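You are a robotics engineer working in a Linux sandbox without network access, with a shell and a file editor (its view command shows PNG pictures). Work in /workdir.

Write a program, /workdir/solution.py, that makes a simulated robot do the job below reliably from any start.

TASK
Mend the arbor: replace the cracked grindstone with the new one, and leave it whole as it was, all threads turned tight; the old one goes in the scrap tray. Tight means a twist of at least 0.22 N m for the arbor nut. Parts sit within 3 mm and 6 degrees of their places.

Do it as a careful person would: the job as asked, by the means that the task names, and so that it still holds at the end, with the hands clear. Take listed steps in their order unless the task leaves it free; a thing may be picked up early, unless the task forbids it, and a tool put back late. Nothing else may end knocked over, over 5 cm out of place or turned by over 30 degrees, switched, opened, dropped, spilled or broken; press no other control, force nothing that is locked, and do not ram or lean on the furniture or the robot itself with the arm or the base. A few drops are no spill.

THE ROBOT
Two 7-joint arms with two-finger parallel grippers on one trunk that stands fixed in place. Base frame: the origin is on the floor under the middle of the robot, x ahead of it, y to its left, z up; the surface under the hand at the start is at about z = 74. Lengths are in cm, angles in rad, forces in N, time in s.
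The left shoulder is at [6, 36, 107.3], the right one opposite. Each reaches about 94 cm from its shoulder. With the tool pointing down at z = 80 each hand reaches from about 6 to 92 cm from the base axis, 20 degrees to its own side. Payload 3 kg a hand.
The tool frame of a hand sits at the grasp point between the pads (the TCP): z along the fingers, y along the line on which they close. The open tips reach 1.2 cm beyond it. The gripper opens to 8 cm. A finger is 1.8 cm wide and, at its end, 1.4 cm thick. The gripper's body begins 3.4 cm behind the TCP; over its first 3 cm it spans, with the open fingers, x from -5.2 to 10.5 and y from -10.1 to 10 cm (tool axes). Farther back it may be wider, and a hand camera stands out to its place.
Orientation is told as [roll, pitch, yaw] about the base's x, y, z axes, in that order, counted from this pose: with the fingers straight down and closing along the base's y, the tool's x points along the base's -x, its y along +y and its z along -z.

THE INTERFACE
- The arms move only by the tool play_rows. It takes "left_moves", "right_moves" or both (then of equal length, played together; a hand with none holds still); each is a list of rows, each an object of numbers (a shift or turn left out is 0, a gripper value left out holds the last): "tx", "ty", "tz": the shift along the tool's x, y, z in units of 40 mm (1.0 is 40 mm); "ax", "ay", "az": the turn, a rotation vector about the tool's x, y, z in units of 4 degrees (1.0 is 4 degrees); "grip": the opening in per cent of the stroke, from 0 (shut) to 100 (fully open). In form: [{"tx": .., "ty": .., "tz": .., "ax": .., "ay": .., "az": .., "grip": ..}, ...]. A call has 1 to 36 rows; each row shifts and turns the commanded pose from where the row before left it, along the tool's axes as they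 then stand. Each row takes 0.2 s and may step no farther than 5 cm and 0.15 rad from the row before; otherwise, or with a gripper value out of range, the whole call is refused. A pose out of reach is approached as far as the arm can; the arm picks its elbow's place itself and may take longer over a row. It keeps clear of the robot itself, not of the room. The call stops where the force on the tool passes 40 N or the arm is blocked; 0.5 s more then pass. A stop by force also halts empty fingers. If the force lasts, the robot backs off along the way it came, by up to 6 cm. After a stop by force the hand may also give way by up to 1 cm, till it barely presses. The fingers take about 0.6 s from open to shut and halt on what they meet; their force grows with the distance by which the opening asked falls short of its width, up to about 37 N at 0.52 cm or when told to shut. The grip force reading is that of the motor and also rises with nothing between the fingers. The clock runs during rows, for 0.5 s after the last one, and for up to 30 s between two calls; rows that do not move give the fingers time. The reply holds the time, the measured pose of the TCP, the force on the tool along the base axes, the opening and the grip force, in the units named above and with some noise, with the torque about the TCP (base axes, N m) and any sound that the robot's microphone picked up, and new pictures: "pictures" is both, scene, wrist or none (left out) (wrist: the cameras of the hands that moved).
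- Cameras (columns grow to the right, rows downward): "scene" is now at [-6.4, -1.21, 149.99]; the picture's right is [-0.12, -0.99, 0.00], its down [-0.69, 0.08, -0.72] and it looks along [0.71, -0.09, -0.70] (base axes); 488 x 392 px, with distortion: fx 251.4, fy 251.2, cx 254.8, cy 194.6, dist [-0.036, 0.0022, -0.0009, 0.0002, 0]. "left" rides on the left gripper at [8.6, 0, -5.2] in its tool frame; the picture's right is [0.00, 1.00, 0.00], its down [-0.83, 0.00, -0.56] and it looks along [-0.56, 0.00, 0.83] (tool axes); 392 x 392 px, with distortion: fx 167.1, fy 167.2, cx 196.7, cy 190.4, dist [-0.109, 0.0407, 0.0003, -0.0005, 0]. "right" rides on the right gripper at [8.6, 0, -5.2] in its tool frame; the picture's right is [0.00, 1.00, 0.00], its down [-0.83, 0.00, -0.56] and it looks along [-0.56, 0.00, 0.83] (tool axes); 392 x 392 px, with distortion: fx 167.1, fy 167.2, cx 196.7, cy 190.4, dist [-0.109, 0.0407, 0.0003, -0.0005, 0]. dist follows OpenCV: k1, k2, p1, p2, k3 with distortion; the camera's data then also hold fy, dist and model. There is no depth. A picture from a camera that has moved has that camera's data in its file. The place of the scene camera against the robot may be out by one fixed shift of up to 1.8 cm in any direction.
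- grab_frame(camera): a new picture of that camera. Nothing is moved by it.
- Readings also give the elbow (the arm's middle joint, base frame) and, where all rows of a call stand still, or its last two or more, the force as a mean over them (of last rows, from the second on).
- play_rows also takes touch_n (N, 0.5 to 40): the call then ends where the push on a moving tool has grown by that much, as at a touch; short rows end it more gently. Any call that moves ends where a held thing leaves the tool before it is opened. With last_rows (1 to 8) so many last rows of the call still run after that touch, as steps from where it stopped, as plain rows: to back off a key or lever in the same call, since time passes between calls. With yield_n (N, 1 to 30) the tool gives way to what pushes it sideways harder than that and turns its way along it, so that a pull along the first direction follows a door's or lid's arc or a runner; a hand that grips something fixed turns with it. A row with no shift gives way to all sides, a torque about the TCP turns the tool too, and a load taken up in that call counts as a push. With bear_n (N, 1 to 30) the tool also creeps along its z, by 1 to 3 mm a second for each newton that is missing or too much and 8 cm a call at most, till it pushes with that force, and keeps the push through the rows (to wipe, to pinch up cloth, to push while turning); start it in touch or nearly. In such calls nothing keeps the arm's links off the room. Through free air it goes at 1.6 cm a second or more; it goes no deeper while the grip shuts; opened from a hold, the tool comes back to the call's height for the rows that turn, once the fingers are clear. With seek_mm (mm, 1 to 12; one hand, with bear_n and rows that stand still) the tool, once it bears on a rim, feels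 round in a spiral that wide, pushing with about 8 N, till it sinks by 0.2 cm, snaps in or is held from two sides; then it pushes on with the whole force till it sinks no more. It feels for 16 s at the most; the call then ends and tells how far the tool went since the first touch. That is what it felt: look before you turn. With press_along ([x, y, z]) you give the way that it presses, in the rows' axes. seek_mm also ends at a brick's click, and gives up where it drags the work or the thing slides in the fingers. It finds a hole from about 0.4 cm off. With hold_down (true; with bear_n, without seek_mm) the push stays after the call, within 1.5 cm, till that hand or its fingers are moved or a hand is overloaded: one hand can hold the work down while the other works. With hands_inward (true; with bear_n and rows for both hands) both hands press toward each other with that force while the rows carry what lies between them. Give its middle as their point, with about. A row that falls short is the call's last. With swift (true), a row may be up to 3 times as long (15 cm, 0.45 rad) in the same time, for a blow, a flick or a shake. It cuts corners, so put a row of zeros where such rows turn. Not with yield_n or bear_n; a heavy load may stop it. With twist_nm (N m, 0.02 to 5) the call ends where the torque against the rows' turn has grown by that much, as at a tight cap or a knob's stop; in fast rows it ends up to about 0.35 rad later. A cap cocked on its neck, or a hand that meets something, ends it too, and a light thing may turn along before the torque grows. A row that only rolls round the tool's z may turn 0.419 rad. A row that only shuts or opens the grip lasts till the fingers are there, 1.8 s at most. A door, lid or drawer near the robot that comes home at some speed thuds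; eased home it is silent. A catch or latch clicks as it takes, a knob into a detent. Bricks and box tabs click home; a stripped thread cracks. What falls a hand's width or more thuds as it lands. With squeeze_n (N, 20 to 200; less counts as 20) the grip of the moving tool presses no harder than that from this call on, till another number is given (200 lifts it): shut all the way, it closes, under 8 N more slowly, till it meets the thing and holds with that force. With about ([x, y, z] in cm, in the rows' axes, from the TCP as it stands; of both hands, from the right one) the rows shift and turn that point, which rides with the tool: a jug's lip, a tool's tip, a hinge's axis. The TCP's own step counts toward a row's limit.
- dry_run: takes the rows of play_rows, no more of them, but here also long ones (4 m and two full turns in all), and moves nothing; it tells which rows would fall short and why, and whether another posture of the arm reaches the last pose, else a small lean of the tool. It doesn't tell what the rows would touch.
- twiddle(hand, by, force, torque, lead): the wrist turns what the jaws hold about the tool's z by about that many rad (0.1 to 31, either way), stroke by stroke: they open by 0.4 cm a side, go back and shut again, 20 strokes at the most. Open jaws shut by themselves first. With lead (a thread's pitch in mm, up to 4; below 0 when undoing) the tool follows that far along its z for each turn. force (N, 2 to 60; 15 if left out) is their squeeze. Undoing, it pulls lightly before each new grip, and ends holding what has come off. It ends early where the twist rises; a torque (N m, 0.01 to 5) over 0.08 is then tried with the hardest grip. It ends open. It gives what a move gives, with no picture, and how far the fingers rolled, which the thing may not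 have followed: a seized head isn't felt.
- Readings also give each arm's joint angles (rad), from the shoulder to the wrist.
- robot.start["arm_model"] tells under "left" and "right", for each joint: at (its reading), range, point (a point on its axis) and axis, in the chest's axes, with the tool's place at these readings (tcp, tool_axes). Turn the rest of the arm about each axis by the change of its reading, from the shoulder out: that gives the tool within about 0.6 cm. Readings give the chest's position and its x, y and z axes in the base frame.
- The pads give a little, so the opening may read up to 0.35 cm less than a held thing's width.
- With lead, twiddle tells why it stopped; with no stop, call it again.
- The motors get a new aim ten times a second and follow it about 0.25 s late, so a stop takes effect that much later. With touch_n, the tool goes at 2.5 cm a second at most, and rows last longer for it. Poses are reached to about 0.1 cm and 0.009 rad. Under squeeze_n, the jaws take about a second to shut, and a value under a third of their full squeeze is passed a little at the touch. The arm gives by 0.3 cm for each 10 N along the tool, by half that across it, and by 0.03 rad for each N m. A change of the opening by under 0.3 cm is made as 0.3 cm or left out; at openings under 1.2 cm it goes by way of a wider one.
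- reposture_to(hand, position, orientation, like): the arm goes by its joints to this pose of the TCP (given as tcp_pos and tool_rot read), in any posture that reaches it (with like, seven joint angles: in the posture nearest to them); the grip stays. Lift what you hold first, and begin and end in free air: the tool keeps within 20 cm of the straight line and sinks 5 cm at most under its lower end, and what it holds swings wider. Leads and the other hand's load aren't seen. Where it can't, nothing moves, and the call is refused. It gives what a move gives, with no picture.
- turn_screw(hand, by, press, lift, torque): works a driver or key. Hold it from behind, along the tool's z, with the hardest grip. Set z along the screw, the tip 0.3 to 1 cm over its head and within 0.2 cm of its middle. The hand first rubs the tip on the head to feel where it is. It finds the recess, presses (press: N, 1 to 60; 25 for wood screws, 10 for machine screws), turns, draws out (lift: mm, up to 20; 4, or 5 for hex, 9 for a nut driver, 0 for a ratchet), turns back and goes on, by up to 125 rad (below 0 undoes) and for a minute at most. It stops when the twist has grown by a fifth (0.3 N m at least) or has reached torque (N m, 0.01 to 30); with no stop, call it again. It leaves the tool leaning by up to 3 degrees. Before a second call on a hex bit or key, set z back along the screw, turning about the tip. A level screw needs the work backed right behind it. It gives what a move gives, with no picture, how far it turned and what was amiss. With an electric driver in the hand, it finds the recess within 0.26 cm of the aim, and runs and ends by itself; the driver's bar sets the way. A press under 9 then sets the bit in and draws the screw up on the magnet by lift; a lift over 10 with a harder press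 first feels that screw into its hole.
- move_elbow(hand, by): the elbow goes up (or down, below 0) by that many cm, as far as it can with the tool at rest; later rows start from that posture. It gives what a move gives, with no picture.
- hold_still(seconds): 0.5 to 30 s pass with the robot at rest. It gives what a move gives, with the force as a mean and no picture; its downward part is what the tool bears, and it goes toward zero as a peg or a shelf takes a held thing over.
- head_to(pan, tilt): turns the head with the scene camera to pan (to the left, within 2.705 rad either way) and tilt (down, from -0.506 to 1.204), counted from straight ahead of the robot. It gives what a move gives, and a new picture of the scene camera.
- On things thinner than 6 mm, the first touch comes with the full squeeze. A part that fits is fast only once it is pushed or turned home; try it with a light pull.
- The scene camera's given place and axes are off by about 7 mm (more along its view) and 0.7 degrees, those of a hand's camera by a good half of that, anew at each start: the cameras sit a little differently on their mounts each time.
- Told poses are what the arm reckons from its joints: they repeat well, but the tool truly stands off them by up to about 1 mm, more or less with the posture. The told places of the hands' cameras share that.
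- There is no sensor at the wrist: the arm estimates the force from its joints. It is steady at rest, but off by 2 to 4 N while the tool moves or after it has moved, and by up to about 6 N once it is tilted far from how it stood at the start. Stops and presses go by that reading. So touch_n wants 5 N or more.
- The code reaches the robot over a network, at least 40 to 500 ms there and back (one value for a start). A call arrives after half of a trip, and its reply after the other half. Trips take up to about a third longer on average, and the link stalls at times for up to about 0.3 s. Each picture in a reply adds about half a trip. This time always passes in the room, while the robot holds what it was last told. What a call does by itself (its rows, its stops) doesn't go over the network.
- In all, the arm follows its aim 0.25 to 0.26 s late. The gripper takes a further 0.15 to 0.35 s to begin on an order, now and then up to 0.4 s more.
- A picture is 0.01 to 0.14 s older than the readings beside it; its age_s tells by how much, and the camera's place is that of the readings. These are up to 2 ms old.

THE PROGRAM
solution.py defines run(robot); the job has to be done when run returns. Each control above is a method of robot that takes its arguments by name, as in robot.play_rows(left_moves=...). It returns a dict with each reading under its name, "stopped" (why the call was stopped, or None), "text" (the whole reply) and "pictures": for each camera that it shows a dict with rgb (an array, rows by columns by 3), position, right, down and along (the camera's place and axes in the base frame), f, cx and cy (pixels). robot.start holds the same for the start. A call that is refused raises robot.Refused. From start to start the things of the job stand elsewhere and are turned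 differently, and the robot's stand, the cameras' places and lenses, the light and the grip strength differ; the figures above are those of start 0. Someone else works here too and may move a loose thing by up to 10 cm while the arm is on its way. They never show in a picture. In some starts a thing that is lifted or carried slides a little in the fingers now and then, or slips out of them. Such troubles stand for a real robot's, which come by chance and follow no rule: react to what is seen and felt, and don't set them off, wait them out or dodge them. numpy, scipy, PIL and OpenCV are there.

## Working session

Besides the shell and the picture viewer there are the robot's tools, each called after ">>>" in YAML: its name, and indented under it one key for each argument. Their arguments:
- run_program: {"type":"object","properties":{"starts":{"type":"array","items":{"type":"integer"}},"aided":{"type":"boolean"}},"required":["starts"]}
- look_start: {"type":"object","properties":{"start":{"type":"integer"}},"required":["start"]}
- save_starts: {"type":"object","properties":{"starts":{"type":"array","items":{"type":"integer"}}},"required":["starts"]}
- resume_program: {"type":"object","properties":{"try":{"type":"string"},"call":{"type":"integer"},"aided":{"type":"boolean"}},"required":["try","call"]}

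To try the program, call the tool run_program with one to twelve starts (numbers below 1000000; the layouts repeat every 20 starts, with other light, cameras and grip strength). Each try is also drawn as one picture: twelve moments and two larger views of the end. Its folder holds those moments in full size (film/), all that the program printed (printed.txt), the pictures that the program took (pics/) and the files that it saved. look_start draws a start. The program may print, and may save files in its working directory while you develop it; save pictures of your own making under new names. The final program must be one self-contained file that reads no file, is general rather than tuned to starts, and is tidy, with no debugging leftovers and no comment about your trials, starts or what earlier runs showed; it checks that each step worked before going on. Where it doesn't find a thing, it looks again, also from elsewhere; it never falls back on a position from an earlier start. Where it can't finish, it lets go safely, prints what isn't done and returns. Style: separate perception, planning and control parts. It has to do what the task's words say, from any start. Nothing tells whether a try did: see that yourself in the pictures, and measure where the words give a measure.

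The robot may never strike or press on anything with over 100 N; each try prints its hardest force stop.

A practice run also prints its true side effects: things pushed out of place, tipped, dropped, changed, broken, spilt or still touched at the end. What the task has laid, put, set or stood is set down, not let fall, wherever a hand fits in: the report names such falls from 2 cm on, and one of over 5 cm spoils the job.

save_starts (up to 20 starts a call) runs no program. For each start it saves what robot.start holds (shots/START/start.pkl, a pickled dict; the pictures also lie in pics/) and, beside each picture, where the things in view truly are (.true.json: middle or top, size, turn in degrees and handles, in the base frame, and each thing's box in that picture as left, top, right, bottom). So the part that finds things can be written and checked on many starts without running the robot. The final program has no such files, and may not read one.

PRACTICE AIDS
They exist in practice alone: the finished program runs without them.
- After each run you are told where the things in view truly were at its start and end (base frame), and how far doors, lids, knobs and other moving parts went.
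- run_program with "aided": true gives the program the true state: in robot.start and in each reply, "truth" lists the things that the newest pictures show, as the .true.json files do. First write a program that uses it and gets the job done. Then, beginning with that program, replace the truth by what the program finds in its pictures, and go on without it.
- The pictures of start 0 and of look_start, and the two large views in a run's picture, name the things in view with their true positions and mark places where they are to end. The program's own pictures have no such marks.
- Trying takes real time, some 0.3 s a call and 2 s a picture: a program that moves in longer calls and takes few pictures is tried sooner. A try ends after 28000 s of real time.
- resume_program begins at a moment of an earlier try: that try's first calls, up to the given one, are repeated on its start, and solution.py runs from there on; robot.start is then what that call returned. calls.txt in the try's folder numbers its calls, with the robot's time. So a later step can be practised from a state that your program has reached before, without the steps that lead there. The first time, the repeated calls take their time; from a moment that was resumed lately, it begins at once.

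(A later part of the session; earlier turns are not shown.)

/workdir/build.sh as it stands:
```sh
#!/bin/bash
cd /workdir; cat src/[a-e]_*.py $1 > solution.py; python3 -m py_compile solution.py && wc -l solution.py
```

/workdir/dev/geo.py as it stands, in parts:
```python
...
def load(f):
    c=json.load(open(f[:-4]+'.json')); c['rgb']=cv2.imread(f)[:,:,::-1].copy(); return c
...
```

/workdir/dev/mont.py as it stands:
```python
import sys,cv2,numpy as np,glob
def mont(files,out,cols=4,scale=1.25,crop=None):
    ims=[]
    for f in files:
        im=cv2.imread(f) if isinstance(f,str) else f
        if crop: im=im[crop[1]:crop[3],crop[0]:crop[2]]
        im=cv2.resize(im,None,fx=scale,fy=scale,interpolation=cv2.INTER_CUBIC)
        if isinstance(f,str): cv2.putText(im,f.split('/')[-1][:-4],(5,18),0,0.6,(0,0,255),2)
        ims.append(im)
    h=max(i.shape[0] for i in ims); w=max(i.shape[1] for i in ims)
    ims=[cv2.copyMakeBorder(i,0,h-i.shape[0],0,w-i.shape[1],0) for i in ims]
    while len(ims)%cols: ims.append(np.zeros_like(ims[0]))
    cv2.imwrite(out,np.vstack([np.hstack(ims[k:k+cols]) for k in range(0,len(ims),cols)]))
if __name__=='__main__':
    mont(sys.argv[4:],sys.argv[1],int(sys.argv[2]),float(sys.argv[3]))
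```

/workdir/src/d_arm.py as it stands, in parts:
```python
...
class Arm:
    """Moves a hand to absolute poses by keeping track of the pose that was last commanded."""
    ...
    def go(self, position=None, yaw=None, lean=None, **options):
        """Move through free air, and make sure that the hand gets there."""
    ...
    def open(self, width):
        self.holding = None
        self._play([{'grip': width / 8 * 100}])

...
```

```bash
cd /workdir; cat >> dev/stub.py <<'E'
import builtins
_F=open('notes.txt','w')
def print(*a): builtins.print(*a,file=_F,flush=True)
E
./build.sh dev/stub.py
```

```text
627 solution.py
```

>>> run_program:
  starts: [0,4,9,12,13,15,5,18]
  aided: true

```text
start 0: the program ran to its end; ended at 731 s after 445 calls; force stops 0; side effects: none; picture: runs/018_start0/film.png
truly, at the start (base frame, cm): new grindstone middle [57.0, -19.3, 75.2], turned 134.0 degrees; steel flange middle [71.5, -11.0, 83.8], turned -90.0 degrees; spacer sleeve middle [71.5, -11.0, 85.0], turned -90.0 degrees; arbor nut middle [71.5, -11.0, 86.4], turned -90.0 degrees; cracked grindstone middle [71.5, -11.0, 82.1], turned -90.0 degrees; arbor tray top [73.0, 12.2, 74.4], turned -118.0 degrees; polish bar middle [64.0, 28.5, 74.8], turned 3.0 degrees; scrap tray middle [73.0, 12.2, 75.5], turned -118.0 degrees; dressing stick middle [79.5, 28.5, 74.8], turned -4.0 degrees; brown mailer right inner wall middle [64.8, 40.6, 74.1], turned to 0.0 degrees (shut 90.0, open 0.0); brown mailer right wall top middle [64.8, 44.5, 74.1], turned to 0.0 degrees (shut 90.0, open 0.0)
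truly, at the end (base frame, cm): new grindstone middle [71.5, -11.0, 82.1], turned 127.0 degrees; steel flange middle [71.4, -11.0, 83.8], turned -90.0 degrees; arbor nut middle [71.5, -11.0, 86.4], turned -130.0 degrees; cracked grindstone middle [73.0, 12.3, 75.6], turned -15.0 degrees; arbor tray top [73.0, 12.2, 74.4], turned -118.0 degrees; leaflet middle [90.3, -21.8, 87.3], turned -93.0 degrees; scrap tray middle [73.0, 12.2, 75.5], turned -118.0 degrees; brown mailer right front ear middle [55.3, 49.9, 74.1], turned to -0.0 degrees (shut 90.0, open 0.0); polish bar middle [64.0, 28.5, 74.8], turned 3.0 degrees; brown mailer right inner wall middle [64.8, 40.6, 74.1], turned to 0.0 degrees (shut 90.0, open 0.0); brown mailer right wall top middle [64.8, 44.5, 74.1], turned to 0.0 degrees (shut 90.0, open 0.0); brown mailer right outer wall middle [64.8, 48.5, 74.1], turned to -0.0 degrees (shut 90.0, open 0.0)
truly, parts that move: brown mailer right inner wall turns from 90 (shut) to 0 (open) degrees: 0 at the start, 0 to 0 on the way, 0 at the end; brown mailer right wall top turns from 90 (shut) to 0 (open) degrees: 0 at the start, 0 to 0 on the way, 0 at the end; brown mailer right front ear turns from 90 (shut) to 0 (open) degrees: -0 at the start, -0 to -0 on the way, -0 at the end; brown mailer right outer wall turns from 90 (shut) to 0 (open) degrees: -0 at the start, -0 to -0 on the way, -0 at the end; brown mailer right back ear turns from 90 (shut) to 0 (open) degrees: 0 at the start, 0 to 0 on the way, 0 at the end; brown mailer right lid wing turns from 90 (shut) to 0 (open) degrees: 0 at the start, 0 to 0 on the way, 0 at the end

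start 4: the program ran to its end; ended at 630 s after 324 calls; force stops 0; side effects: none; picture: runs/018_start4/film.png
truly, at the start (base frame, cm): new grindstone middle [68.0, -9.3, 75.2], turned -176.0 degrees; steel flange middle [61.5, -16.0, 83.8], turned -90.0 degrees; spacer sleeve middle [61.5, -16.0, 85.0], turned -90.0 degrees; arbor nut middle [61.5, -16.0, 86.4], turned -90.0 degrees; cracked grindstone middle [61.5, -16.0, 82.1], turned -90.0 degrees; arbor tray top [54.1, 5.7, 74.4], turned -60.0 degrees; leaflet middle [86.8, -4.5, 87.3], turned -102.0 degrees; dressing stick middle [69.5, 23.5, 74.8], turned -4.0 degrees; scrap tray middle [54.1, 5.7, 75.5], turned -60.0 degrees; polish bar middle [54.0, 23.5, 74.8], turned 3.0 degrees
truly, at the end (base frame, cm): new grindstone middle [61.5, -16.0, 82.1], turned 175.0 degrees; steel flange middle [61.5, -15.9, 83.8], turned -90.0 degrees; spacer sleeve middle [61.5, -16.0, 85.0], turned -90.0 degrees; arbor nut middle [61.5, -16.0, 86.4], turned -127.0 degrees; cracked grindstone middle [54.2, 5.7, 75.6], turned -101.0 degrees; arbor tray top [54.1, 5.7, 74.4], turned -60.0 degrees; leaflet middle [86.8, -4.5, 87.3], turned -102.0 degrees; brown mailer right front ear middle [45.3, 44.9, 74.1], turned to -0.0 degrees (shut 90.0, open 0.0); scrap tray middle [54.1, 5.7, 75.5], turned -60.0 degrees; brown mailer right wall top middle [54.7, 39.5, 74.1], turned to 0.0 degrees (shut 90.0, open 0.0); brown mailer right inner wall middle [54.7, 35.6, 74.1], turned to 0.0 degrees (shut 90.0, open 0.0); brown mailer right outer wall middle [54.7, 43.5, 74.1], turned to -0.0 degrees (shut 90.0, open 0.0); polish bar middle [54.0, 23.5, 74.8], turned 3.0 degrees; brown mailer front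 wall middle [45.2, 57.0, 74.1], turned to -0.0 degrees (shut 90.0, open 0.0); brown mailer middle [54.7, 57.0, 74.1], turned -90.0 degrees; brown mailer right back ear middle [64.1, 44.9, 74.1], turned to 0.0 degrees (shut 90.0, open 0.0)
truly, parts that move: brown mailer right front ear turns from 90 (shut) to 0 (open) degrees: -0 at the start, -0 to -0 on the way, -0 at the end; brown mailer right wall top turns from 90 (shut) to 0 (open) degrees: 0 at the start, 0 to 0 on the way, 0 at the end; brown mailer right inner wall turns from 90 (shut) to 0 (open) degrees: 0 at the start, 0 to 0 on the way, 0 at the end; brown mailer right outer wall turns from 90 (shut) to 0 (open) degrees: -0 at the start, -0 to -0 on the way, -0 at the end; brown mailer front wall turns from 90 (shut) to 0 (open) degrees: -0 at the start, -0 to -0 on the way, -0 at the end; brown mailer right back ear turns from 90 (shut) to 0 (open) degrees: 0 at the start, 0 to 0 on the way, 0 at the end

start 9: the program ran to its end; ended at 471 s after 254 calls; force stops 0; side effects: none; picture: runs/018_start9/film.png
truly, at the start (base frame, cm): new grindstone middle [40.2, -9.0, 75.2], turned 89.0 degrees; steel flange middle [46.5, -11.0, 83.8], turned -90.0 degrees; spacer sleeve middle [46.5, -11.0, 85.0], turned -90.0 degrees; arbor nut middle [46.5, -11.0, 86.4], turned -90.0 degrees; cracked grindstone middle [46.5, -11.0, 82.1], turned -90.0 degrees; arbor tray top [37.0, 6.9, 74.4], turned -99.0 degrees; dressing stick middle [54.5, 28.5, 74.8], turned -4.0 degrees; scrap tray middle [37.0, 6.9, 75.5], turned -99.0 degrees; leaflet middle [73.6, -5.3, 87.3], turned -107.0 degrees; polish bar middle [39.0, 28.5, 74.8], turned 3.0 degrees
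truly, at the end (base frame, cm): new grindstone middle [46.5, -11.0, 82.2], turned 66.0 degrees; steel flange middle [46.4, -11.0, 83.9], turned -90.0 degrees; arbor nut middle [46.5, -11.0, 87.1], turned 137.0 degrees; cracked grindstone middle [37.0, 6.9, 75.6], turned -56.0 degrees; arbor tray top [37.0, 6.9, 74.4], turned -99.0 degrees; leaflet middle [73.6, -5.3, 87.3], turned -107.0 degrees; brown mailer right inner wall middle [39.7, 40.6, 74.1], turned to 0.0 degrees (shut 90.0, open 0.0); scrap tray middle [37.0, 6.9, 75.5], turned -99.0 degrees; brown mailer right wall top middle [39.7, 44.5, 74.1], turned to 0.0 degrees (shut 90.0, open 0.0); polish bar middle [39.0, 28.5, 74.8], turned 3.0 degrees; brown mailer right outer wall middle [39.7, 48.5, 74.1], turned to -0.0 degrees (shut 90.0, open 0.0); brown mailer right back ear middle [49.1, 49.9, 74.1], turned to 0.0 degrees (shut 90.0, open 0.0); dressing stick middle [54.5, 28.5, 74.8], turned -4.0 degrees; brown mailer right front ear middle [30.3, 49.9, 74.1], turned to -0.0 degrees (shut 90.0, open 0.0); brown mailer right lid wing middle [58.7, 50.6, 74.1], turned to 0.0 degrees (shut 90.0, open 0.0); brown mailer middle [39.7, 62.0, 74.1], turned -90.0 degrees
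truly, parts that move: brown mailer right inner wall turns from 90 (shut) to 0 (open) degrees: 0 at the start, 0 to 0 on the way, 0 at the end; brown mailer right wall top turns from 90 (shut) to 0 (open) degrees: 0 at the start, 0 to 0 on the way, 0 at the end; brown mailer right outer wall turns from 90 (shut) to 0 (open) degrees: -0 at the start, -0 to -0 on the way, -0 at the end; brown mailer right back ear turns from 90 (shut) to 0 (open) degrees: 0 at the start, 0 to 0 on the way, 0 at the end; brown mailer right front ear turns from 90 (shut) to 0 (open) degrees: -0 at the start, -0 to -0 on the way, -0 at the end; brown mailer right lid wing turns from 90 (shut) to 0 (open) degrees: 0 at the start, 0 to 0 on the way, 0 at the end; brown mailer back wall turns from 90 (shut) to 0 (open) degrees: -0 at the start, -0 to -0 on the way, -0 at the end

start 12: the program ran to its end; ended at 554 s after 290 calls; force stops 0; side effects: none; picture: runs/018_start12/film.png
truly, at the start (base frame, cm): new grindstone middle [81.4, -30.2, 75.2], turned 130.0 degrees; steel flange middle [71.5, -11.0, 83.8], turned -90.0 degrees; arbor nut middle [71.5, -11.0, 86.4], turned -90.0 degrees; cracked grindstone middle [71.5, -11.0, 82.1], turned -90.0 degrees; arbor tray top [61.6, 6.2, 74.4], turned -72.0 degrees; scrap tray middle [61.6, 6.2, 75.5], turned -72.0 degrees; polish bar middle [64.0, 28.5, 74.8], turned 3.0 degrees
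truly, at the end (base frame, cm): new grindstone middle [71.5, -11.0, 82.2], turned 129.0 degrees; steel flange middle [71.6, -11.0, 83.9], turned -90.0 degrees; arbor nut middle [71.5, -11.0, 86.8], turned 113.0 degrees; cracked grindstone middle [61.7, 6.3, 75.6], turned -113.0 degrees; arbor tray top [61.6, 6.2, 74.4], turned -72.0 degrees; leaflet middle [98.4, -16.9, 87.3], turned -86.0 degrees; scrap tray middle [61.6, 6.2, 75.5], turned -72.0 degrees; brown mailer right front ear middle [55.3, 49.9, 74.1], turned to -0.0 degrees (shut 90.0, open 0.0); polish bar middle [64.0, 28.5, 74.8], turned 3.0 degrees; brown mailer right inner wall middle [64.8, 40.6, 74.1], turned to 0.0 degrees (shut 90.0, open 0.0); brown mailer right wall top middle [64.8, 44.5, 74.1], turned to 0.0 degrees (shut 90.0, open 0.0); brown mailer right outer wall middle [64.8, 48.5, 74.1], turned to -0.0 degrees (shut 90.0, open 0.0)
truly, parts that move: brown mailer right front ear turns from 90 (shut) to 0 (open) degrees: -0 at the start, -0 to -0 on the way, -0 at the end; brown mailer right inner wall turns from 90 (shut) to 0 (open) degrees: 0 at the start, 0 to 0 on the way, 0 at the end; brown mailer right wall top turns from 90 (shut) to 0 (open) degrees: 0 at the start, 0 to 0 on the way, 0 at the end; brown mailer right outer wall turns from 90 (shut) to 0 (open) degrees: -0 at the start, -0 to -0 on the way, -0 at the end

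start 13: the program ran to its end; ended at 364 s after 196 calls; force stops 0; side effects: none; picture: runs/018_start13/film.png
truly, at the start (base frame, cm): new grindstone middle [74.1, -27.6, 75.2], turned -179.0 degrees; steel flange middle [76.5, -11.0, 83.8], turned -90.0 degrees; arbor nut middle [76.5, -11.0, 86.4], turned -90.0 degrees; cracked grindstone middle [76.5, -11.0, 82.1], turned -90.0 degrees; arbor tray top [81.2, 10.5, 74.4], turned -112.0 degrees; polish bar middle [69.0, 28.5, 74.8], turned 3.0 degrees; scrap tray middle [81.2, 10.5, 75.5], turned -112.0 degrees
truly, at the end (base frame, cm): steel flange middle [76.5, -11.0, 80.5], turned -90.0 degrees; new grindstone middle [74.1, -27.6, 75.2], turned -179.0 degrees; steel flange middle [65.0, 8.6, 74.4], turned -90.0 degrees; spacer sleeve middle [65.6, 0.0, 74.7], turned -90.0 degrees; arbor nut middle [65.6, -22.0, 74.7], turned -67.0 degrees; cracked grindstone middle [81.2, 10.4, 75.6], turned -61.0 degrees; arbor tray top [81.2, 10.5, 74.4], turned -112.0 degrees; scrap tray middle [81.2, 10.5, 75.5], turned -112.0 degrees; dressing stick middle [84.5, 28.5, 74.8], turned -4.0 degrees; polish bar middle [69.0, 28.5, 74.8], turned 3.0 degrees; leaflet middle [106.0, -7.1, 87.3], turned -105.0 degrees; brown mailer right inner wall middle [69.8, 40.6, 74.1], turned to 0.0 degrees (shut 90.0, open 0.0)
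truly, parts that move: brown mailer right front ear turns from 90 (shut) to 0 (open) degrees: -0 at the start, -0 to -0 on the way, -0 at the end; brown mailer right inner wall turns from 90 (shut) to 0 (open) degrees: 0 at the start, 0 to 0 on the way, 0 at the end; brown mailer right wall top turns from 90 (shut) to 0 (open) degrees: 0 at the start, 0 to 0 on the way, 0 at the end; brown mailer right outer wall turns from 90 (shut) to 0 (open) degrees: -0 at the start, -0 to -0 on the way, -0 at the end; brown mailer right back ear turns from 90 (shut) to 0 (open) degrees: 0 at the start, 0 to 0 on the way, 0 at the end; brown mailer right lid wing turns from 90 (shut) to 0 (open) degrees: 0 at the start, 0 to 0 on the way, 0 at the end

start 15: the program ran to its end; ended at 647 s after 329 calls; force stops 0; side effects: none; picture: runs/018_start15/film.png
truly, at the start (base frame, cm): new grindstone middle [78.0, -26.4, 75.2], turned 161.0 degrees; steel flange middle [71.5, -21.0, 83.8], turned -90.0 degrees; spacer sleeve middle [71.5, -21.0, 85.0], turned -90.0 degrees; arbor nut middle [71.5, -21.0, 86.4], turned -90.0 degrees; cracked grindstone middle [71.5, -21.0, 82.1], turned -90.0 degrees; arbor tray top [69.9, 1.9, 74.4], turned -80.0 degrees; polish bar middle [64.0, 18.5, 74.8], turned 3.0 degrees; scrap tray middle [69.9, 1.9, 75.5], turned -80.0 degrees
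truly, at the end (base frame, cm): new grindstone middle [71.6, -21.0, 82.1], turned 161.0 degrees; steel flange middle [71.6, -21.0, 83.8], turned -90.0 degrees; arbor nut middle [71.5, -21.0, 86.4], turned -123.0 degrees; cracked grindstone middle [70.0, 2.1, 75.6], turned -33.0 degrees; arbor tray top [69.9, 1.9, 74.4], turned -80.0 degrees; leaflet middle [94.9, -29.9, 87.3], turned -90.0 degrees; scrap tray middle [69.9, 1.9, 75.5], turned -80.0 degrees; brown mailer right front ear middle [55.3, 39.9, 74.1], turned to -0.0 degrees (shut 90.0, open 0.0); brown mailer front wall middle [55.2, 52.0, 74.1], turned to -0.0 degrees (shut 90.0, open 0.0); brown mailer right outer wall middle [64.7, 38.5, 74.1], turned to -0.0 degrees (shut 90.0, open 0.0); brown mailer right wall top middle [64.7, 34.5, 74.1], turned to 0.0 degrees (shut 90.0, open 0.0); brown mailer right inner wall middle [64.7, 30.6, 74.1], turned to 0.0 degrees (shut 90.0, open 0.0); brown mailer middle [64.7, 52.0, 74.1], turned -90.0 degrees
truly, parts that move: brown mailer right front ear turns from 90 (shut) to 0 (open) degrees: -0 at the start, -0 to -0 on the way, -0 at the end; brown mailer front wall turns from 90 (shut) to 0 (open) degrees: -0 at the start, -0 to -0 on the way, -0 at the end; brown mailer right outer wall turns from 90 (shut) to 0 (open) degrees: -0 at the start, -0 to -0 on the way, -0 at the end; brown mailer right wall top turns from 90 (shut) to 0 (open) degrees: 0 at the start, 0 to 0 on the way, 0 at the end; brown mailer right inner wall turns from 90 (shut) to 0 (open) degrees: 0 at the start, 0 to 0 on the way, 0 at the end; brown mailer right back ear turns from 90 (shut) to 0 (open) degrees: 0 at the start, 0 to 0 on the way, 0 at the end; brown mailer right lid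 wing turns from 90 (shut) to 0 (open) degrees: 0 at the start, 0 to 0 on the way, 0 at the end

start 5: the program ran to its end; ended at 294 s after 174 calls; force stops 0; side effects: none; picture: runs/018_start5/film.png
truly, at the start (base frame, cm): new grindstone middle [40.1, -40.2, 75.2], turned -126.0 degrees; steel flange middle [46.5, -11.0, 83.8], turned -90.0 degrees; spacer sleeve middle [46.5, -11.0, 85.0], turned -90.0 degrees; arbor nut middle [46.5, -11.0, 86.4], turned -90.0 degrees; cracked grindstone middle [46.5, -11.0, 82.1], turned -90.0 degrees; arbor tray top [42.3, 7.6, 74.4], turned -108.0 degrees; leaflet middle [69.1, -22.0, 87.3], turned -100.0 degrees; scrap tray middle [42.3, 7.6, 75.5], turned -108.0 degrees; dressing stick middle [54.5, 28.5, 74.8], turned -4.0 degrees
truly, at the end (base frame, cm): steel flange middle [46.5, -11.0, 80.5], turned -90.0 degrees; new grindstone middle [40.1, -40.2, 75.2], turned -126.0 degrees; steel flange middle [37.1, -30.4, 74.4], turned -90.0 degrees; spacer sleeve middle [35.6, -22.1, 74.7], turned -90.0 degrees; arbor nut middle [45.9, -26.5, 74.7], turned -65.0 degrees; cracked grindstone middle [42.3, 7.5, 75.6], turned -67.0 degrees; arbor tray top [42.3, 7.6, 74.4], turned -108.0 degrees; leaflet middle [69.1, -22.0, 87.3], turned -100.0 degrees; brown mailer right inner wall middle [39.8, 40.6, 74.1], turned to 0.0 degrees (shut 90.0, open 0.0); brown mailer right wall top middle [39.8, 44.5, 74.1], turned to 0.0 degrees (shut 90.0, open 0.0); polish bar middle [39.0, 28.5, 74.8], turned 3.0 degrees; brown mailer right outer wall middle [39.8, 48.5, 74.1], turned to -0.0 degrees (shut 90.0, open 0.0); brown mailer right back ear middle [49.2, 49.9, 74.1], turned to 0.0 degrees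 (shut 90.0, open 0.0); dressing stick middle [54.5, 28.5, 74.8], turned -4.0 degrees; brown mailer right front ear middle [30.3, 49.9, 74.1], turned to -0.0 degrees (shut 90.0, open 0.0); brown mailer right lid wing middle [58.7, 50.6, 74.1], turned to 0.0 degrees (shut 90.0, open 0.0)
truly, parts that move: brown mailer right inner wall turns from 90 (shut) to 0 (open) degrees: 0 at the start, 0 to 0 on the way, 0 at the end; brown mailer right wall top turns from 90 (shut) to 0 (open) degrees: 0 at the start, 0 to 0 on the way, 0 at the end; brown mailer right outer wall turns from 90 (shut) to 0 (open) degrees: -0 at the start, -0 to -0 on the way, -0 at the end; brown mailer right back ear turns from 90 (shut) to 0 (open) degrees: 0 at the start, 0 to 0 on the way, 0 at the end; brown mailer right front ear turns from 90 (shut) to 0 (open) degrees: -0 at the start, -0 to -0 on the way, -0 at the end; brown mailer right lid wing turns from 90 (shut) to 0 (open) degrees: 0 at the start, 0 to 0 on the way, 0 at the end; brown mailer back wall turns from 90 (shut) to 0 (open) degrees: -0 at the start, -0 to -0 on the way, -0 at the end

start 18: the program ran to its end; ended at 719 s after 379 calls; force stops 0; side effects: none; picture: runs/018_start18/film.png
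truly, at the start (base frame, cm): new grindstone middle [57.7, -43.9, 75.2], turned 91.0 degrees; steel flange middle [56.5, -16.0, 83.8], turned -90.0 degrees; arbor nut middle [56.5, -16.0, 86.4], turned -90.0 degrees; cracked grindstone middle [56.5, -16.0, 82.1], turned -90.0 degrees; arbor tray top [53.8, 5.5, 74.4], turned -63.0 degrees; scrap tray middle [53.8, 5.5, 75.5], turned -63.0 degrees; leaflet middle [78.3, -3.1, 87.3], turned -76.0 degrees; polish bar middle [49.0, 23.5, 74.8], turned 3.0 degrees; dressing stick middle [64.5, 23.5, 74.8], turned -4.0 degrees
truly, at the end (base frame, cm): new grindstone middle [56.5, -15.9, 82.1], turned 91.0 degrees; steel flange middle [56.5, -15.9, 83.8], turned -89.0 degrees; arbor nut middle [56.5, -16.0, 86.4], turned -127.0 degrees; cracked grindstone middle [53.8, 5.5, 75.6], turned -102.0 degrees; arbor tray top [53.8, 5.5, 74.4], turned -63.0 degrees; leaflet middle [78.3, -3.1, 87.3], turned -76.0 degrees; brown mailer right front ear middle [40.3, 44.9, 74.1], turned to -0.0 degrees (shut 90.0, open 0.0); brown mailer right wall top middle [49.7, 39.5, 74.1], turned to 0.0 degrees (shut 90.0, open 0.0); brown mailer right inner wall middle [49.7, 35.6, 74.1], turned to 0.0 degrees (shut 90.0, open 0.0); brown mailer right outer wall middle [49.7, 43.5, 74.1], turned to -0.0 degrees (shut 90.0, open 0.0); scrap tray middle [53.8, 5.5, 75.5], turned -63.0 degrees; polish bar middle [49.0, 23.5, 74.8], turned 3.0 degrees; brown mailer right back ear middle [59.1, 44.9, 74.1], turned to 0.0 degrees (shut 90.0, open 0.0); brown mailer front wall middle [40.2, 57.0, 74.1], turned to -0.0 degrees (shut 90.0, open 0.0); brown mailer middle [49.7, 57.0, 74.1], turned -90.0 degrees; brown mailer back wall middle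 [59.3, 57.0, 74.1], turned to -0.0 degrees (shut 90.0, open 0.0)
truly, parts that move: brown mailer right front ear turns from 90 (shut) to 0 (open) degrees: -0 at the start, -0 to -0 on the way, -0 at the end; brown mailer right wall top turns from 90 (shut) to 0 (open) degrees: 0 at the start, 0 to 0 on the way, 0 at the end; brown mailer right inner wall turns from 90 (shut) to 0 (open) degrees: 0 at the start, 0 to 0 on the way, 0 at the end; brown mailer right outer wall turns from 90 (shut) to 0 (open) degrees: -0 at the start, -0 to -0 on the way, -0 at the end; brown mailer right back ear turns from 90 (shut) to 0 (open) degrees: 0 at the start, 0 to 0 on the way, 0 at the end; brown mailer front wall turns from 90 (shut) to 0 (open) degrees: -0 at the start, -0 to -0 on the way, -0 at the end; brown mailer back wall turns from 90 (shut) to 0 (open) degrees: -0 at the start, -0 to -0 on the way, -0 at the end
```

```bash
cd /workdir; for s in 0 9 12 13 5 18; do echo == $s; grep -v "axis\|aim error\|pull 1[123]" runs/018_start$s/notes.txt | cut -c1-330; done; for s in 4 15; do grep "pick new\|last\|cw 1[0-9]" runs/018_start$s/notes.txt; done
```

```text
== 0
  pull 14 0.47
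  INHAND lift_off arbor nut [-0.25  0.   -0.08] 0
  put arbor nut [ 65.5 -25.5  74. ] yaw 0.0 gap 3.1
  SLIP arbor nut at [ 65.13 -25.28  90.5 ] t 201.6 ['head pan, tilt: [-0.12, 0.771]', 'heard: thud', 'stopped in row 10 (right hand): the held thing left the tool; the commanded pose is now the measured one']
  FELL to [65.5, -24.6, 74.7] tilt 0
  pick arbor nut [ 65.5 -24.6  74. ] yaw 0.0 gap 2.5
  put arbor nut [ 65.5 -25.5  74. ] yaw 0.0 gap 3.1
  down True -0.029999999999995364
  put spacer sleeve [60.5  0.  74. ] yaw 0.0 gap 2.5
  down True 0.059999999999993836
  put steel flange [ 67.5 -34.5  74. ] yaw 0.0 gap 2.8
  down True 0.039999999999997815
  put cracked grindstone [57.5 14.  74. ] yaw 0.0 gap 2.3
  SLIP cracked grindstone at [57.53 14.07 90.62] t 291.6 ['head pan, tilt: [-0.12, 0.771]', 'heard: thud', 'stopped in row 1 (right hand): the held thing left the tool; the commanded pose is now the measured one']
  FELL to [57.2, 14.4, 75.2] tilt 0
  pick cracked grindstone [57.2 14.4 74. ] yaw 0.0 gap 2.1
  put cracked grindstone [57.5 14.  74. ] yaw 0.0 gap 2.3
  down True -0.10000000000000586
  pick cracked grindstone [57.5 14.  74. ] yaw 0.0 gap 2.3
  SLIP cracked grindstone at [57.5  14.09 89.67] t 349.3 ['head pan, tilt: [-0.12, 0.771]', 'heard: thud', 'stopped in row 7 (left hand): the held thing left the tool; the commanded pose is now the measured one']
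  FELL to [61.4, 17.0, 75.2] tilt 0
  pick cracked grindstone [61.4 17.  74. ] yaw -1.0 gap 1.8
  put cracked grindstone [73.  12.2 74.4] yaw 0.4 gap 1.1
  down True 0.019999999999998685
  pick new grindstone [ 57.  -19.3  74. ] yaw 0.0 gap 6.1
  SLIP new grindstone at [ 57.06 -19.29  88.39] t 404.9 ['chest axes: [[1.0, 0.0, 0.0], [0.0, 1.0, 0.0], [0.0, 0.0, 1.0]]', 'head pan, tilt: [-0.12, 0.771]', 'stopped in row 6 (right hand): the held thing left the tool; the commanded pose is now the measured one']
  FELL to [56.8, -18.6, 75.2] tilt 0
  pick new grindstone [ 56.8 -18.6  74. ] yaw 0.0 gap 6.4
  SLIP new grindstone at [ 56.81 -18.61  84.34] t 421.5 ['chest axes: [[1.0, 0.0, 0.0001], [0.0, 1.0, 0.0], [-0.0001, 0.0, 1.0]]', 'head pan, tilt: [-0.12, 0.771]', 'stopped in row 4 (right hand): the held thing left the tool; the commanded pose is now the measured one']
  FELL to [56.8, -18.5, 75.2] tilt 0
  pick new grindstone [ 56.8 -18.5  74. ] yaw 0.0 gap 6.5
  on new grindstone -0.13
  pick steel flange [ 67.5 -34.5  74. ] yaw 0.0 gap 2.4
  on steel flange -0.1
  pick spacer sleeve [60.5  0.  74. ] yaw 0.0 gap 2.5
  on spacer sleeve -0.05
  pick arbor nut [ 65.5 -25.5  74. ] yaw 0.0 gap 3.1
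  SLIP arbor nut at [ 65.42 -25.45  83.54] t 526.1 ['chest axes: [[1.0, 0.0, -0.0001], [0.0, 1.0, 0.0], [0.0001, 0.0, 1.0]]', 'head pan, tilt: [-0.12, 0.771]', 'stopped in row 5 (right hand): the held thing left the tool; the commanded pose is now the measured one']
  FELL to [65.6, -24.6, 74.7] tilt 0
  pick arbor nut [ 65.6 -24.6  74. ] yaw 0.0 gap 2.4
  on arbor nut 0.03
  cw 0 False 87.82 0.2 -1.0
  cw 1 False 87.75 0.14 -1.0
  cw 14 True 87.18 -0.1 -0.292
  last False -0.5 0.28 37.1
DONE 730.8
== 9
  pull 14 0.45
  put arbor nut [ 46.  -26.5  74. ] yaw 0.0 gap 2.7
  down True 0.059999999999993836
  put spacer sleeve [ 35.5 -22.   74. ] yaw 0.0 gap 2.5
  down True 0.08000000000000407
  put steel flange [52.5  3.5 74. ] yaw 0.0 gap 3.1
  down True 0.039999999999997815
  put cracked grindstone [37.   6.9 74.4] yaw 0.6 gap 1.6
  down True 0.02999999999998959
  pick new grindstone [40.2 -9.  74. ] yaw 0.4 gap 0.4
  on new grindstone -0.1
  pick steel flange [52.5  3.5 74. ] yaw 0.0 gap 3.1
  on steel flange -0.09
  pick spacer sleeve [ 35.5 -22.   74. ] yaw 0.0 gap 6.2
  INHAND put_on spacer sleeve [-0.2   0.01 -0.07] 0
  on spacer sleeve -0.06
  pick arbor nut [ 46.  -26.5  74. ] yaw 0.0 gap 2.7
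  on arbor nut 0.12
  cw 0 True 87.92 0.25 -0.548
  last False -0.5 0.08 32.7
DONE 471.1
== 12
  pull 14 0.38
  put arbor nut [ 71.5 -26.5  74. ] yaw 0.0 gap 2.7
  down True 0.06999999999999895
  put spacer sleeve [ 60.5 -22.   74. ] yaw 0.0 gap 6.2
  down True 0.039999999999997815
  put steel flange [ 63. -30.  74.] yaw 0.0 gap 2.8
  down True 0.05000000000000293
  put cracked grindstone [61.6  6.2 74.4] yaw -0.4 gap 1.5
  down True -0.010000000000002451
  pick new grindstone [ 81.4 -30.2  74. ] yaw 0.0 gap 3.1
  on new grindstone -0.05
  pick steel flange [ 63. -30.  74.] yaw 0.0 gap 2.6
  on steel flange -0.03
  pick spacer sleeve [ 60.5 -22.   74. ] yaw 0.0 gap 6.2
  on spacer sleeve -0.05
  pick arbor nut [ 71.5 -26.5  74. ] yaw 0.0 gap 2.7
  INHAND put_on arbor nut [ 0.09  0.02 -0.28] 0
  on arbor nut -0.13
  cw 0 False 87.65 0.07 -1.0
  cw 1 False 87.64 0.07 -1.0
  cw 6 True 87.39 0.07 -0.309
  last False -0.5 0.14 36.9
DONE 553.6
== 13
  pull 14 0.42
  put arbor nut [ 65.5 -22.   74. ] yaw 0.0 gap 4.2
  down True 0.06999999999999895
  put spacer sleeve [65.5  0.  74. ] yaw 0.0 gap 6.0
  down True -0.02000000000000446
  put steel flange [65.   8.5 74. ] yaw 0.0 gap 2.8
  down True 0.020000000000001794
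  put cracked grindstone [62. -9. 74.] yaw 0.0 gap 4.2
  down True -0.04000000000000359
  pick cracked grindstone [62. -9. 74.] yaw 0.0 gap 3.9
  put cracked grindstone [81.2 10.5 74.4] yaw 0.5 gap 1.2
  down True -1.1546319456101628e-14
TROUBLE the left arm does not reach [ 81.2  10.4 105. ] _joint angles: [0.175, -0.606, -0.056, 2.573, -0.033, 1.173, 0.136]
right_elbow: [-4.9, -38.4, 138.01]
right joints allow a turn about the tool's z of: [2.967, -4.712]
chest position: [0.02, 0.01, 107.29]
chest axes: [[1.0, 0.0, 0.0], [0.0, 1.0, 0.0], [0.0, 0.0, 1.0]]
head pan, tilt: [-0.065, 0.705]
== 5
  pull 14 0.42
  put arbor nut [ 46.  -26.5  74. ] yaw 0.0 gap 2.7
  down True 0.020000000000001794
  put spacer sleeve [ 35.5 -22.   74. ] yaw 0.0 gap 6.2
  down True -0.02000000000000446
  put steel flange [ 37.  -30.5  74. ] yaw 0.0 gap 2.3
  down True 0.020000000000001794
  put cracked grindstone [42.3  7.6 74.4] yaw 0.4 gap 1.5
  down True 0.02999999999998959
  pick new grindstone [ 40.1 -40.2  74. ] yaw -1.0 gap 2.1
TROUBLE the right arm met something on its way -0.0, 107.28]
chest axes: [[1.0, 0.0, 0.0], [0.0, 1.0, 0.0], [0.0, 0.0, 1.0]]
head pan, tilt: [-0.119, 1.093]
hardest press of base, trunk or arm so far: 42 N
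stops so far: 1
stopped in row 1 (right hand): the arm was blocked (forearm on something outside); the commanded pose is now the measured one
== 18
  pull 14 0.5
  put arbor nut [ 56.5 -31.5  74. ] yaw 0.0 gap 2.3
  down True -0.02000000000000446
  put spacer sleeve [45.  -5.5 74. ] yaw 0.1 gap 2.0
  down True 0.020000000000001794
  put steel flange [ 45.5 -27.   74. ] yaw 0.0 gap 6.2
  down True 0.03000000000000691
  SLIP cracked grindstone at [ 56.48 -15.93  86.24] t 295.6 ['chest axes: [[1.0, 0.0, 0.0002], [0.0, 1.0, 0.0], [-0.0002, 0.0, 1.0]]', 'head pan, tilt: [-0.138, 0.855]', 'stopped in row 4 (right hand): the held thing left the tool; the commanded pose is now the measured one']
  FELL to [56.5, -16.0, 82.2] tilt 0
  put cracked grindstone [53.8  5.5 74.4] yaw -0.2 gap 1.5
  down True -0.050000000000008704
  pick new grindstone [ 57.7 -43.9  74. ] yaw 0.0 gap 4.6
  on new grindstone -0.05
  pick steel flange [ 45.5 -27.   74. ] yaw 0.0 gap 6.2
  SLIP steel flange at [ 45.46 -27.03  90.56] t 385.3 ['head pan, tilt: [-0.138, 0.855]', 'heard: thud', 'stopped in row 8 (right hand): the held thing left the tool; the commanded pose is now the measured one']
  FELL to [45.6, -26.9, 74.4] tilt 0
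  pick steel flange [ 45.6 -26.9  74. ] yaw 0.0 gap 6.1
  SLIP steel flange at [ 45.58 -26.85  84.54] t 405.4 ['chest axes: [[1.0, -0.0001, -0.0001], [0.0001, 1.0, 0.0001], [0.0001, -0.0001, 1.0]]', 'head pan, tilt: [-0.138, 0.855]', 'stopped in row 5 (right hand): the held thing left the tool; the commanded pose is now the measured one']
  FELL to [45.6, -26.6, 74.4] tilt 0
  pick steel flange [ 45.6 -26.6  74. ] yaw 0.0 gap 6.1
  on steel flange -0.05
  pick spacer sleeve [45.  -5.5 74. ] yaw 0.1 gap 2.0
  SEEK [ 56.5  -15.94  87.8 ]
  INHAND put_on spacer sleeve [-0.1   0.04  0.1 ] 2
  on spacer sleeve 0.06
  pick arbor nut [ 56.5 -31.5  74. ] yaw 0.0 gap 2.7
  SLIP arbor nut at [ 56.41 -31.49  83.62] t 492.1 ['chest axes: [[1.0, 0.0, 0.0], [0.0, 1.0, -0.0001], [0.0, 0.0001, 1.0]]', 'head pan, tilt: [-0.138, 0.855]', 'stopped in row 5 (right hand): the held thing left the tool; the commanded pose is now the measured one']
  FELL to [56.8, -31.3, 74.7] tilt 0
  pick arbor nut [ 56.8 -31.3  74. ] yaw 0.0 gap 2.5
  on arbor nut -0.01
  cw 0 False 87.82 0.21 -1.0
  cw 1 False 87.82 0.18 -1.0
  cw 14 True 87.1 -0.18 -0.49
  last True 0.476 -0.19 45.3
DONE 718.6
  pick new grindstone [68.  -9.3 74. ] yaw 0.1 gap 2.0
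  cw 14 True 87.15 -0.35 -0.494
  last False -0.5 0.24 37.0
  pick new grindstone [ 78.  -26.4  74. ] yaw 0.0 gap 1.6
  cw 14 True 87.07 -0.09 -0.23
  last True -0.002 0.11 36.7
```

View /workdir/runs/018_start5/film.png

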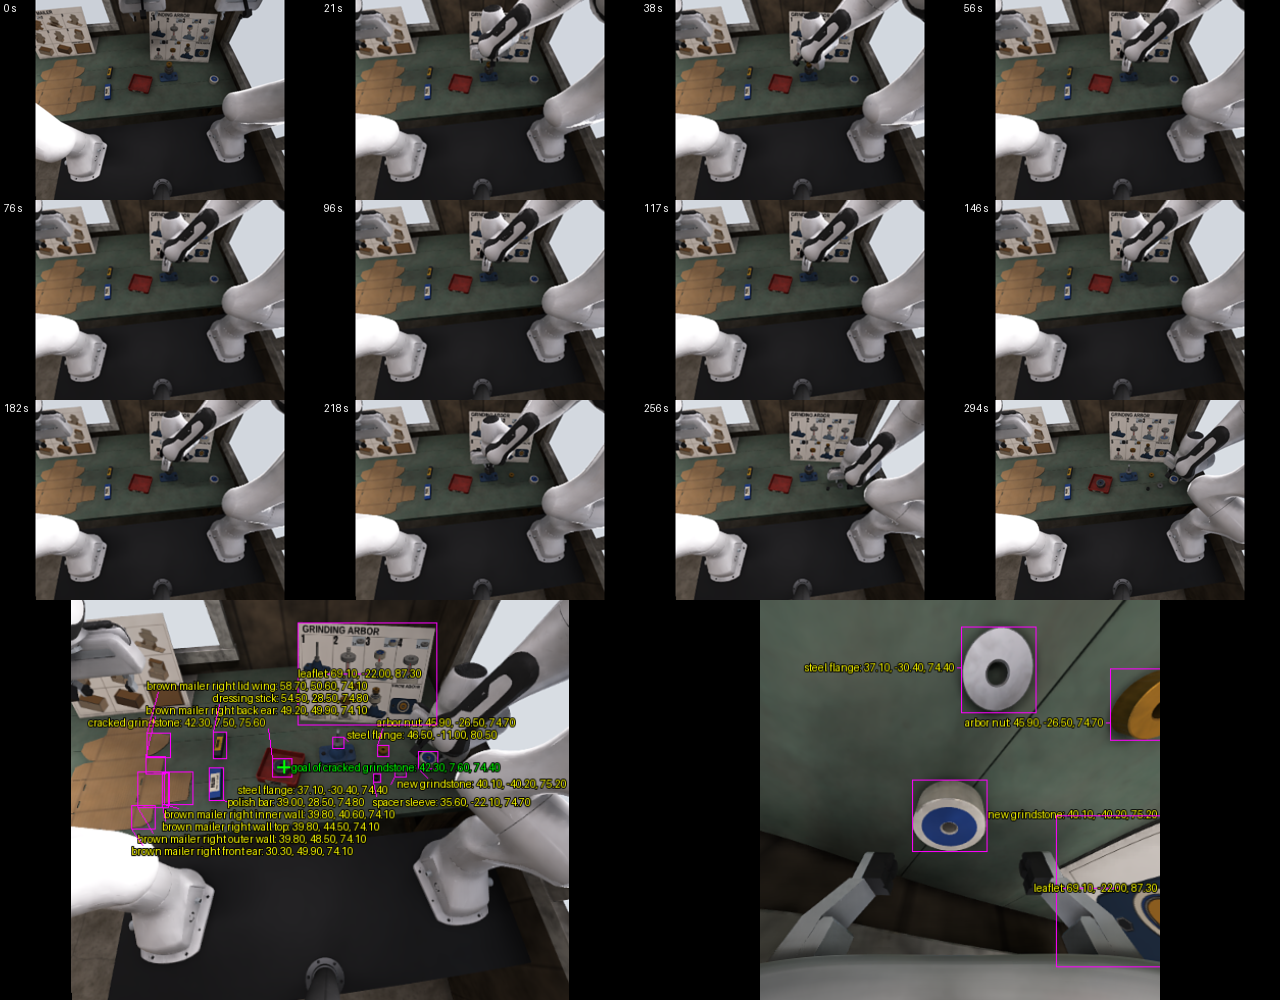

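```bash
cd /workdir; tail -8 runs/018_start5/calls.txt; ls runs/018_start5 runs/018_start5/film; python3 - <<'E'
import pickle,numpy as np
L=pickle.load(open('runs/018_start5/log.pkl','rb'))['log']
for e in L[-5:]: print(e['tag'],e['part'],e['tcp'],e['t'])
st=pickle.load(open('shots/5/start.pkl','rb'))
print(st['arm_model']['right']); print(st['right_joint angles'],st['right_elbow'])
E
```

```text
167 280.3 s grab_frame
168 281.9 s play_rows
169 287.3 s play_rows
170 288.2 s play_rows
171 288.3 s grab_frame
172 292.5 s play_rows
173 292.6 s grab_frame
174 294.3 s play_rows
runs/018_start5:
calls.txt
film
film.png
log.pkl
notes.txt
pics
printed.txt
solution.py

runs/018_start5/film:
00_0s.png
01_21s.png
02_38s.png
03_56s.png
04_76s.png
05_96s.png
06_117s.png
07_146s.png
08_182s.png
09_218s.png
10_256s.png
11_294s.png
lift_off cracked grindstone [ 46.54 -11.02  90.62] 269.4
set_down cracked grindstone [42.27  7.59 90.57] 272.9
set_down cracked grindstone [42.33  7.51 82.1 ] 280.2
pick_up new grindstone [ 40.13 -40.3   90.53] 288.2
pick_up new grindstone [ 40.21 -40.22  81.61] 292.5
{'at': [-0.11729, -0.25272, -0.00681, 2.27975, -0.00192, 1.11561, -0.12287], 'range': [[-2.86234, 2.86234], [-1.72788, 1.72788], [-2.86234, 2.86234], [0.10472, 3.03687], [-2.86234, 2.86234], [-0.57596, 3.12414], [-3.64774, 2.07694]], 'point': [[6.0, -36.0, 0.0], [6.0, -36.0, 0.0], [-1.85, -35.08, 30.6], [6.08, -36.07, 32.66], [43.9, -40.76, 23.15], [43.9, -40.76, 23.15], [52.62, -41.83, 12.44]], 'axis': [[0.0, 0.0, 1.0], [0.1169, 0.9931, 0.0], [-0.2484, 0.0292, 0.9682], [0.1235, 0.9923, 0.0017], [0.8909, -0.1101, -0.4406], [0.1227, 0.9924, 0.0], [-0.001, 0.0002, -1.0]], 'slides': [False, False, False, False, False, False, False], 'tcp': [52.61, -41.83, 2.44], 'tool_axes': [[-1.0, 0.0, 0.0011],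 [0.0, 1.0, 0.0002], [-0.001, 0.0002, -1.0]]}
[-0.117, -0.253, -0.007, 2.279, -0.002, 1.115, -0.122] [6.11, -36.1, 140.01]
```

```bash
cd /workdir; cat > dev/t1.py <<'E'

def run(robot):
    A=Arm(robot,'right')
    def s(tag): print(tag,A.position,round(A.yaw,2),A.reading['right_joint angles'],A.reading['right_elbow'],A.reading['stopped'],[x for x in A.reading['text'].split('\n') if 'lean' in x or 'elbow ' in x])
    s('start')
    A.go((40.1,-40.2,90.6),-1.0,step=2); s('above')
    A.reading=robot.move_elbow(hand='right',by=10); s('elbow up')
    A.go((40.1,-40.2,82)); s('82')
    A.reading=robot.move_elbow(hand='right',by=10); s('elbow up')
    A.go((40.1,-40.2,79)); s('79')
    A.go((40.1,-40.2,90.6)); s('up')
    A.go((46.5,-11,90.6),0); s('axis')
    A.reading=robot.move_elbow(hand='right',by=10); s('elbow up')
    for y in (-1,1.2,-1,1.2,0): A.go(yaw=y); s('yaw')
    A.go((42,8,90.6),0); s('tray')
    A.go((40.1,-40.2,90.6),0,step=2); s('above')
    robot.head_to(pan=-0.9,tilt=0.4); robot.head_to(pan=-1.5,tilt=0.4)
E
./build.sh dev/t1.py
```

```text
587 solution.py
```

>>> resume_program:
  try: "018_start5"
  call: 168
  aided: true

```text
start 5: the program ran to its end; ended at 328 s after 21 calls; force stops 0; side effects: none; picture: runs/019_start5/film.png
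truly, at the start (base frame, cm): new grindstone middle [40.1, -40.2, 75.2], turned -126.0 degrees; steel flange middle [46.5, -11.0, 83.8], turned -90.0 degrees; spacer sleeve middle [46.5, -11.0, 85.0], turned -90.0 degrees; arbor nut middle [46.5, -11.0, 86.4], turned -90.0 degrees; cracked grindstone middle [46.5, -11.0, 82.1], turned -90.0 degrees; arbor tray top [42.3, 7.6, 74.4], turned -108.0 degrees; leaflet middle [69.1, -22.0, 87.3], turned -100.0 degrees; scrap tray middle [42.3, 7.6, 75.5], turned -108.0 degrees; dressing stick middle [54.5, 28.5, 74.8], turned -4.0 degrees
truly, at the end (base frame, cm): steel flange middle [46.5, -11.0, 80.5], turned -90.0 degrees; new grindstone middle [40.1, -40.2, 75.2], turned -126.0 degrees; steel flange middle [37.1, -30.4, 74.4], turned -90.0 degrees; spacer sleeve middle [35.6, -22.1, 74.7], turned -90.0 degrees; arbor nut middle [45.9, -26.5, 74.7], turned -65.0 degrees; cracked grindstone middle [42.3, 7.5, 75.6], turned -67.0 degrees; arbor tray top [42.3, 7.6, 74.4], turned -108.0 degrees; leaflet middle [69.1, -22.0, 87.3], turned -100.0 degrees; brown mailer right inner wall middle [39.8, 40.6, 74.1], turned to 0.0 degrees (shut 90.0, open 0.0); polish bar middle [39.0, 28.5, 74.8], turned 3.0 degrees; dressing stick middle [54.5, 28.5, 74.8], turned -4.0 degrees; brown mailer right lid wing middle [58.7, 50.6, 74.1], turned to 0.0 degrees (shut 90.0, open 0.0)
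truly, parts that move: brown mailer right inner wall turns from 90 (shut) to 0 (open) degrees: 0 at the start, 0 to 0 on the way, 0 at the end; brown mailer right wall top turns from 90 (shut) to 0 (open) degrees: 0 at the start, 0 to 0 on the way, 0 at the end; brown mailer right outer wall turns from 90 (shut) to 0 (open) degrees: -0 at the start, -0 to -0 on the way, -0 at the end; brown mailer right back ear turns from 90 (shut) to 0 (open) degrees: 0 at the start, 0 to 0 on the way, 0 at the end; brown mailer right front ear turns from 90 (shut) to 0 (open) degrees: -0 at the start, -0 to -0 on the way, -0 at the end; brown mailer right lid wing turns from 90 (shut) to 0 (open) degrees: 0 at the start, 0 to 0 on the way, 0 at the end
start [42.24  7.49 90.67] 0.4 [-1.304, -0.504, 2.152, 2.128, 0.59, 0.813, 0.077] [7.61, -15.6, 132.81] None []
above [ 40.18 -40.18  90.68] -1.0 [-0.949, -0.452, 0.958, 2.857, 0.634, 0.658, 0.424] [5.99, -24.31, 137.81] None []
elbow up [ 40.14 -40.11  90.6 ] -1.0 [-0.695, -0.354, 0.665, 2.88, 0.401, 0.585, 0.599] [5.5, -29.0, 139.19] None []
82 [ 40.06 -40.14  82.07] -1.0 [-0.904, 0.051, 0.74, 2.892, -0.154, 0.216, 0.984] [15.1, -38.6, 138.49] None []
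elbow up [ 40.06 -40.14  82.05] -1.0 [-0.902, 0.052, 0.738, 2.89, -0.157, 0.216, 0.988] [15.19, -38.7, 138.5] None []
79 [ 40.02 -40.22  79.06] -1.0 [-0.707, 0.201, 0.419, 2.84, -0.646, 0.14, 1.347] [18.61, -42.28, 136.81] None []
up [ 40.01 -40.13  90.63] -1.0 [-0.719, -0.374, 0.7, 2.887, 0.429, 0.585, 0.579] [5.2, -28.29, 139.02] None []
axis [ 46.53 -10.91  90.57] 0.0 [-0.504, 0.134, 1.042, 2.473, -0.211, 0.607, 0.703] [16.8, -33.8, 138.11] None []
elbow up [ 46.54 -10.92  90.56] 0.0 [-0.504, 0.134, 1.042, 2.473, -0.209, 0.607, 0.703] [16.8, -33.8, 138.11] None []
yaw [ 46.55 -10.98  90.59] -1.0 [-0.351, 0.106, 0.892, 2.473, -0.143, 0.607, 1.658] [16.18, -32.9, 138.22] None []
yaw [ 46.57 -10.93  90.63] 1.2 [-0.719, 0.225, 1.246, 2.459, -0.365, 0.642, -0.38] [18.41, -36.49, 137.51] None []
yaw [ 46.55 -10.96  90.61] -1.0 [-0.335, 0.103, 0.876, 2.473, -0.138, 0.607, 1.66] [16.1, -32.8, 138.19] None []
yaw [ 46.55 -10.95  90.64] 1.2 [-0.726, 0.227, 1.253, 2.461, -0.363, 0.642, -0.389] [18.4, -36.5, 137.49] None []
yaw [ 46.56 -10.94  90.6 ] 0.0 [-0.485, 0.131, 1.023, 2.471, -0.19, 0.611, 0.696] [16.7, -33.71, 138.13] None []
tray [42.    8.12 90.7 ] -0.0 [0.014, 0.456, 0.895, 2.126, -0.504, 0.784, 1.23] [24.4, -29.29, 133.41] None []
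above [ 40.12 -40.19  90.64] 0.0 [-0.59, -0.335, 0.543, 2.887, 0.323, 0.567, -0.346] [5.3, -30.4, 139.49] None []
```

```bash
cd /workdir; ls runs/019_start5/pics; python3 dev/mont.py view/m.png 2 1.8 $(ls runs/019_start5/pics/*scene.png | tail -2) runs/018_start5/film/11_294s.png runs/018_start5/film/10_256s.png
```

```text
223_scene.json
223_scene.png
224_scene.json
224_scene.png
```

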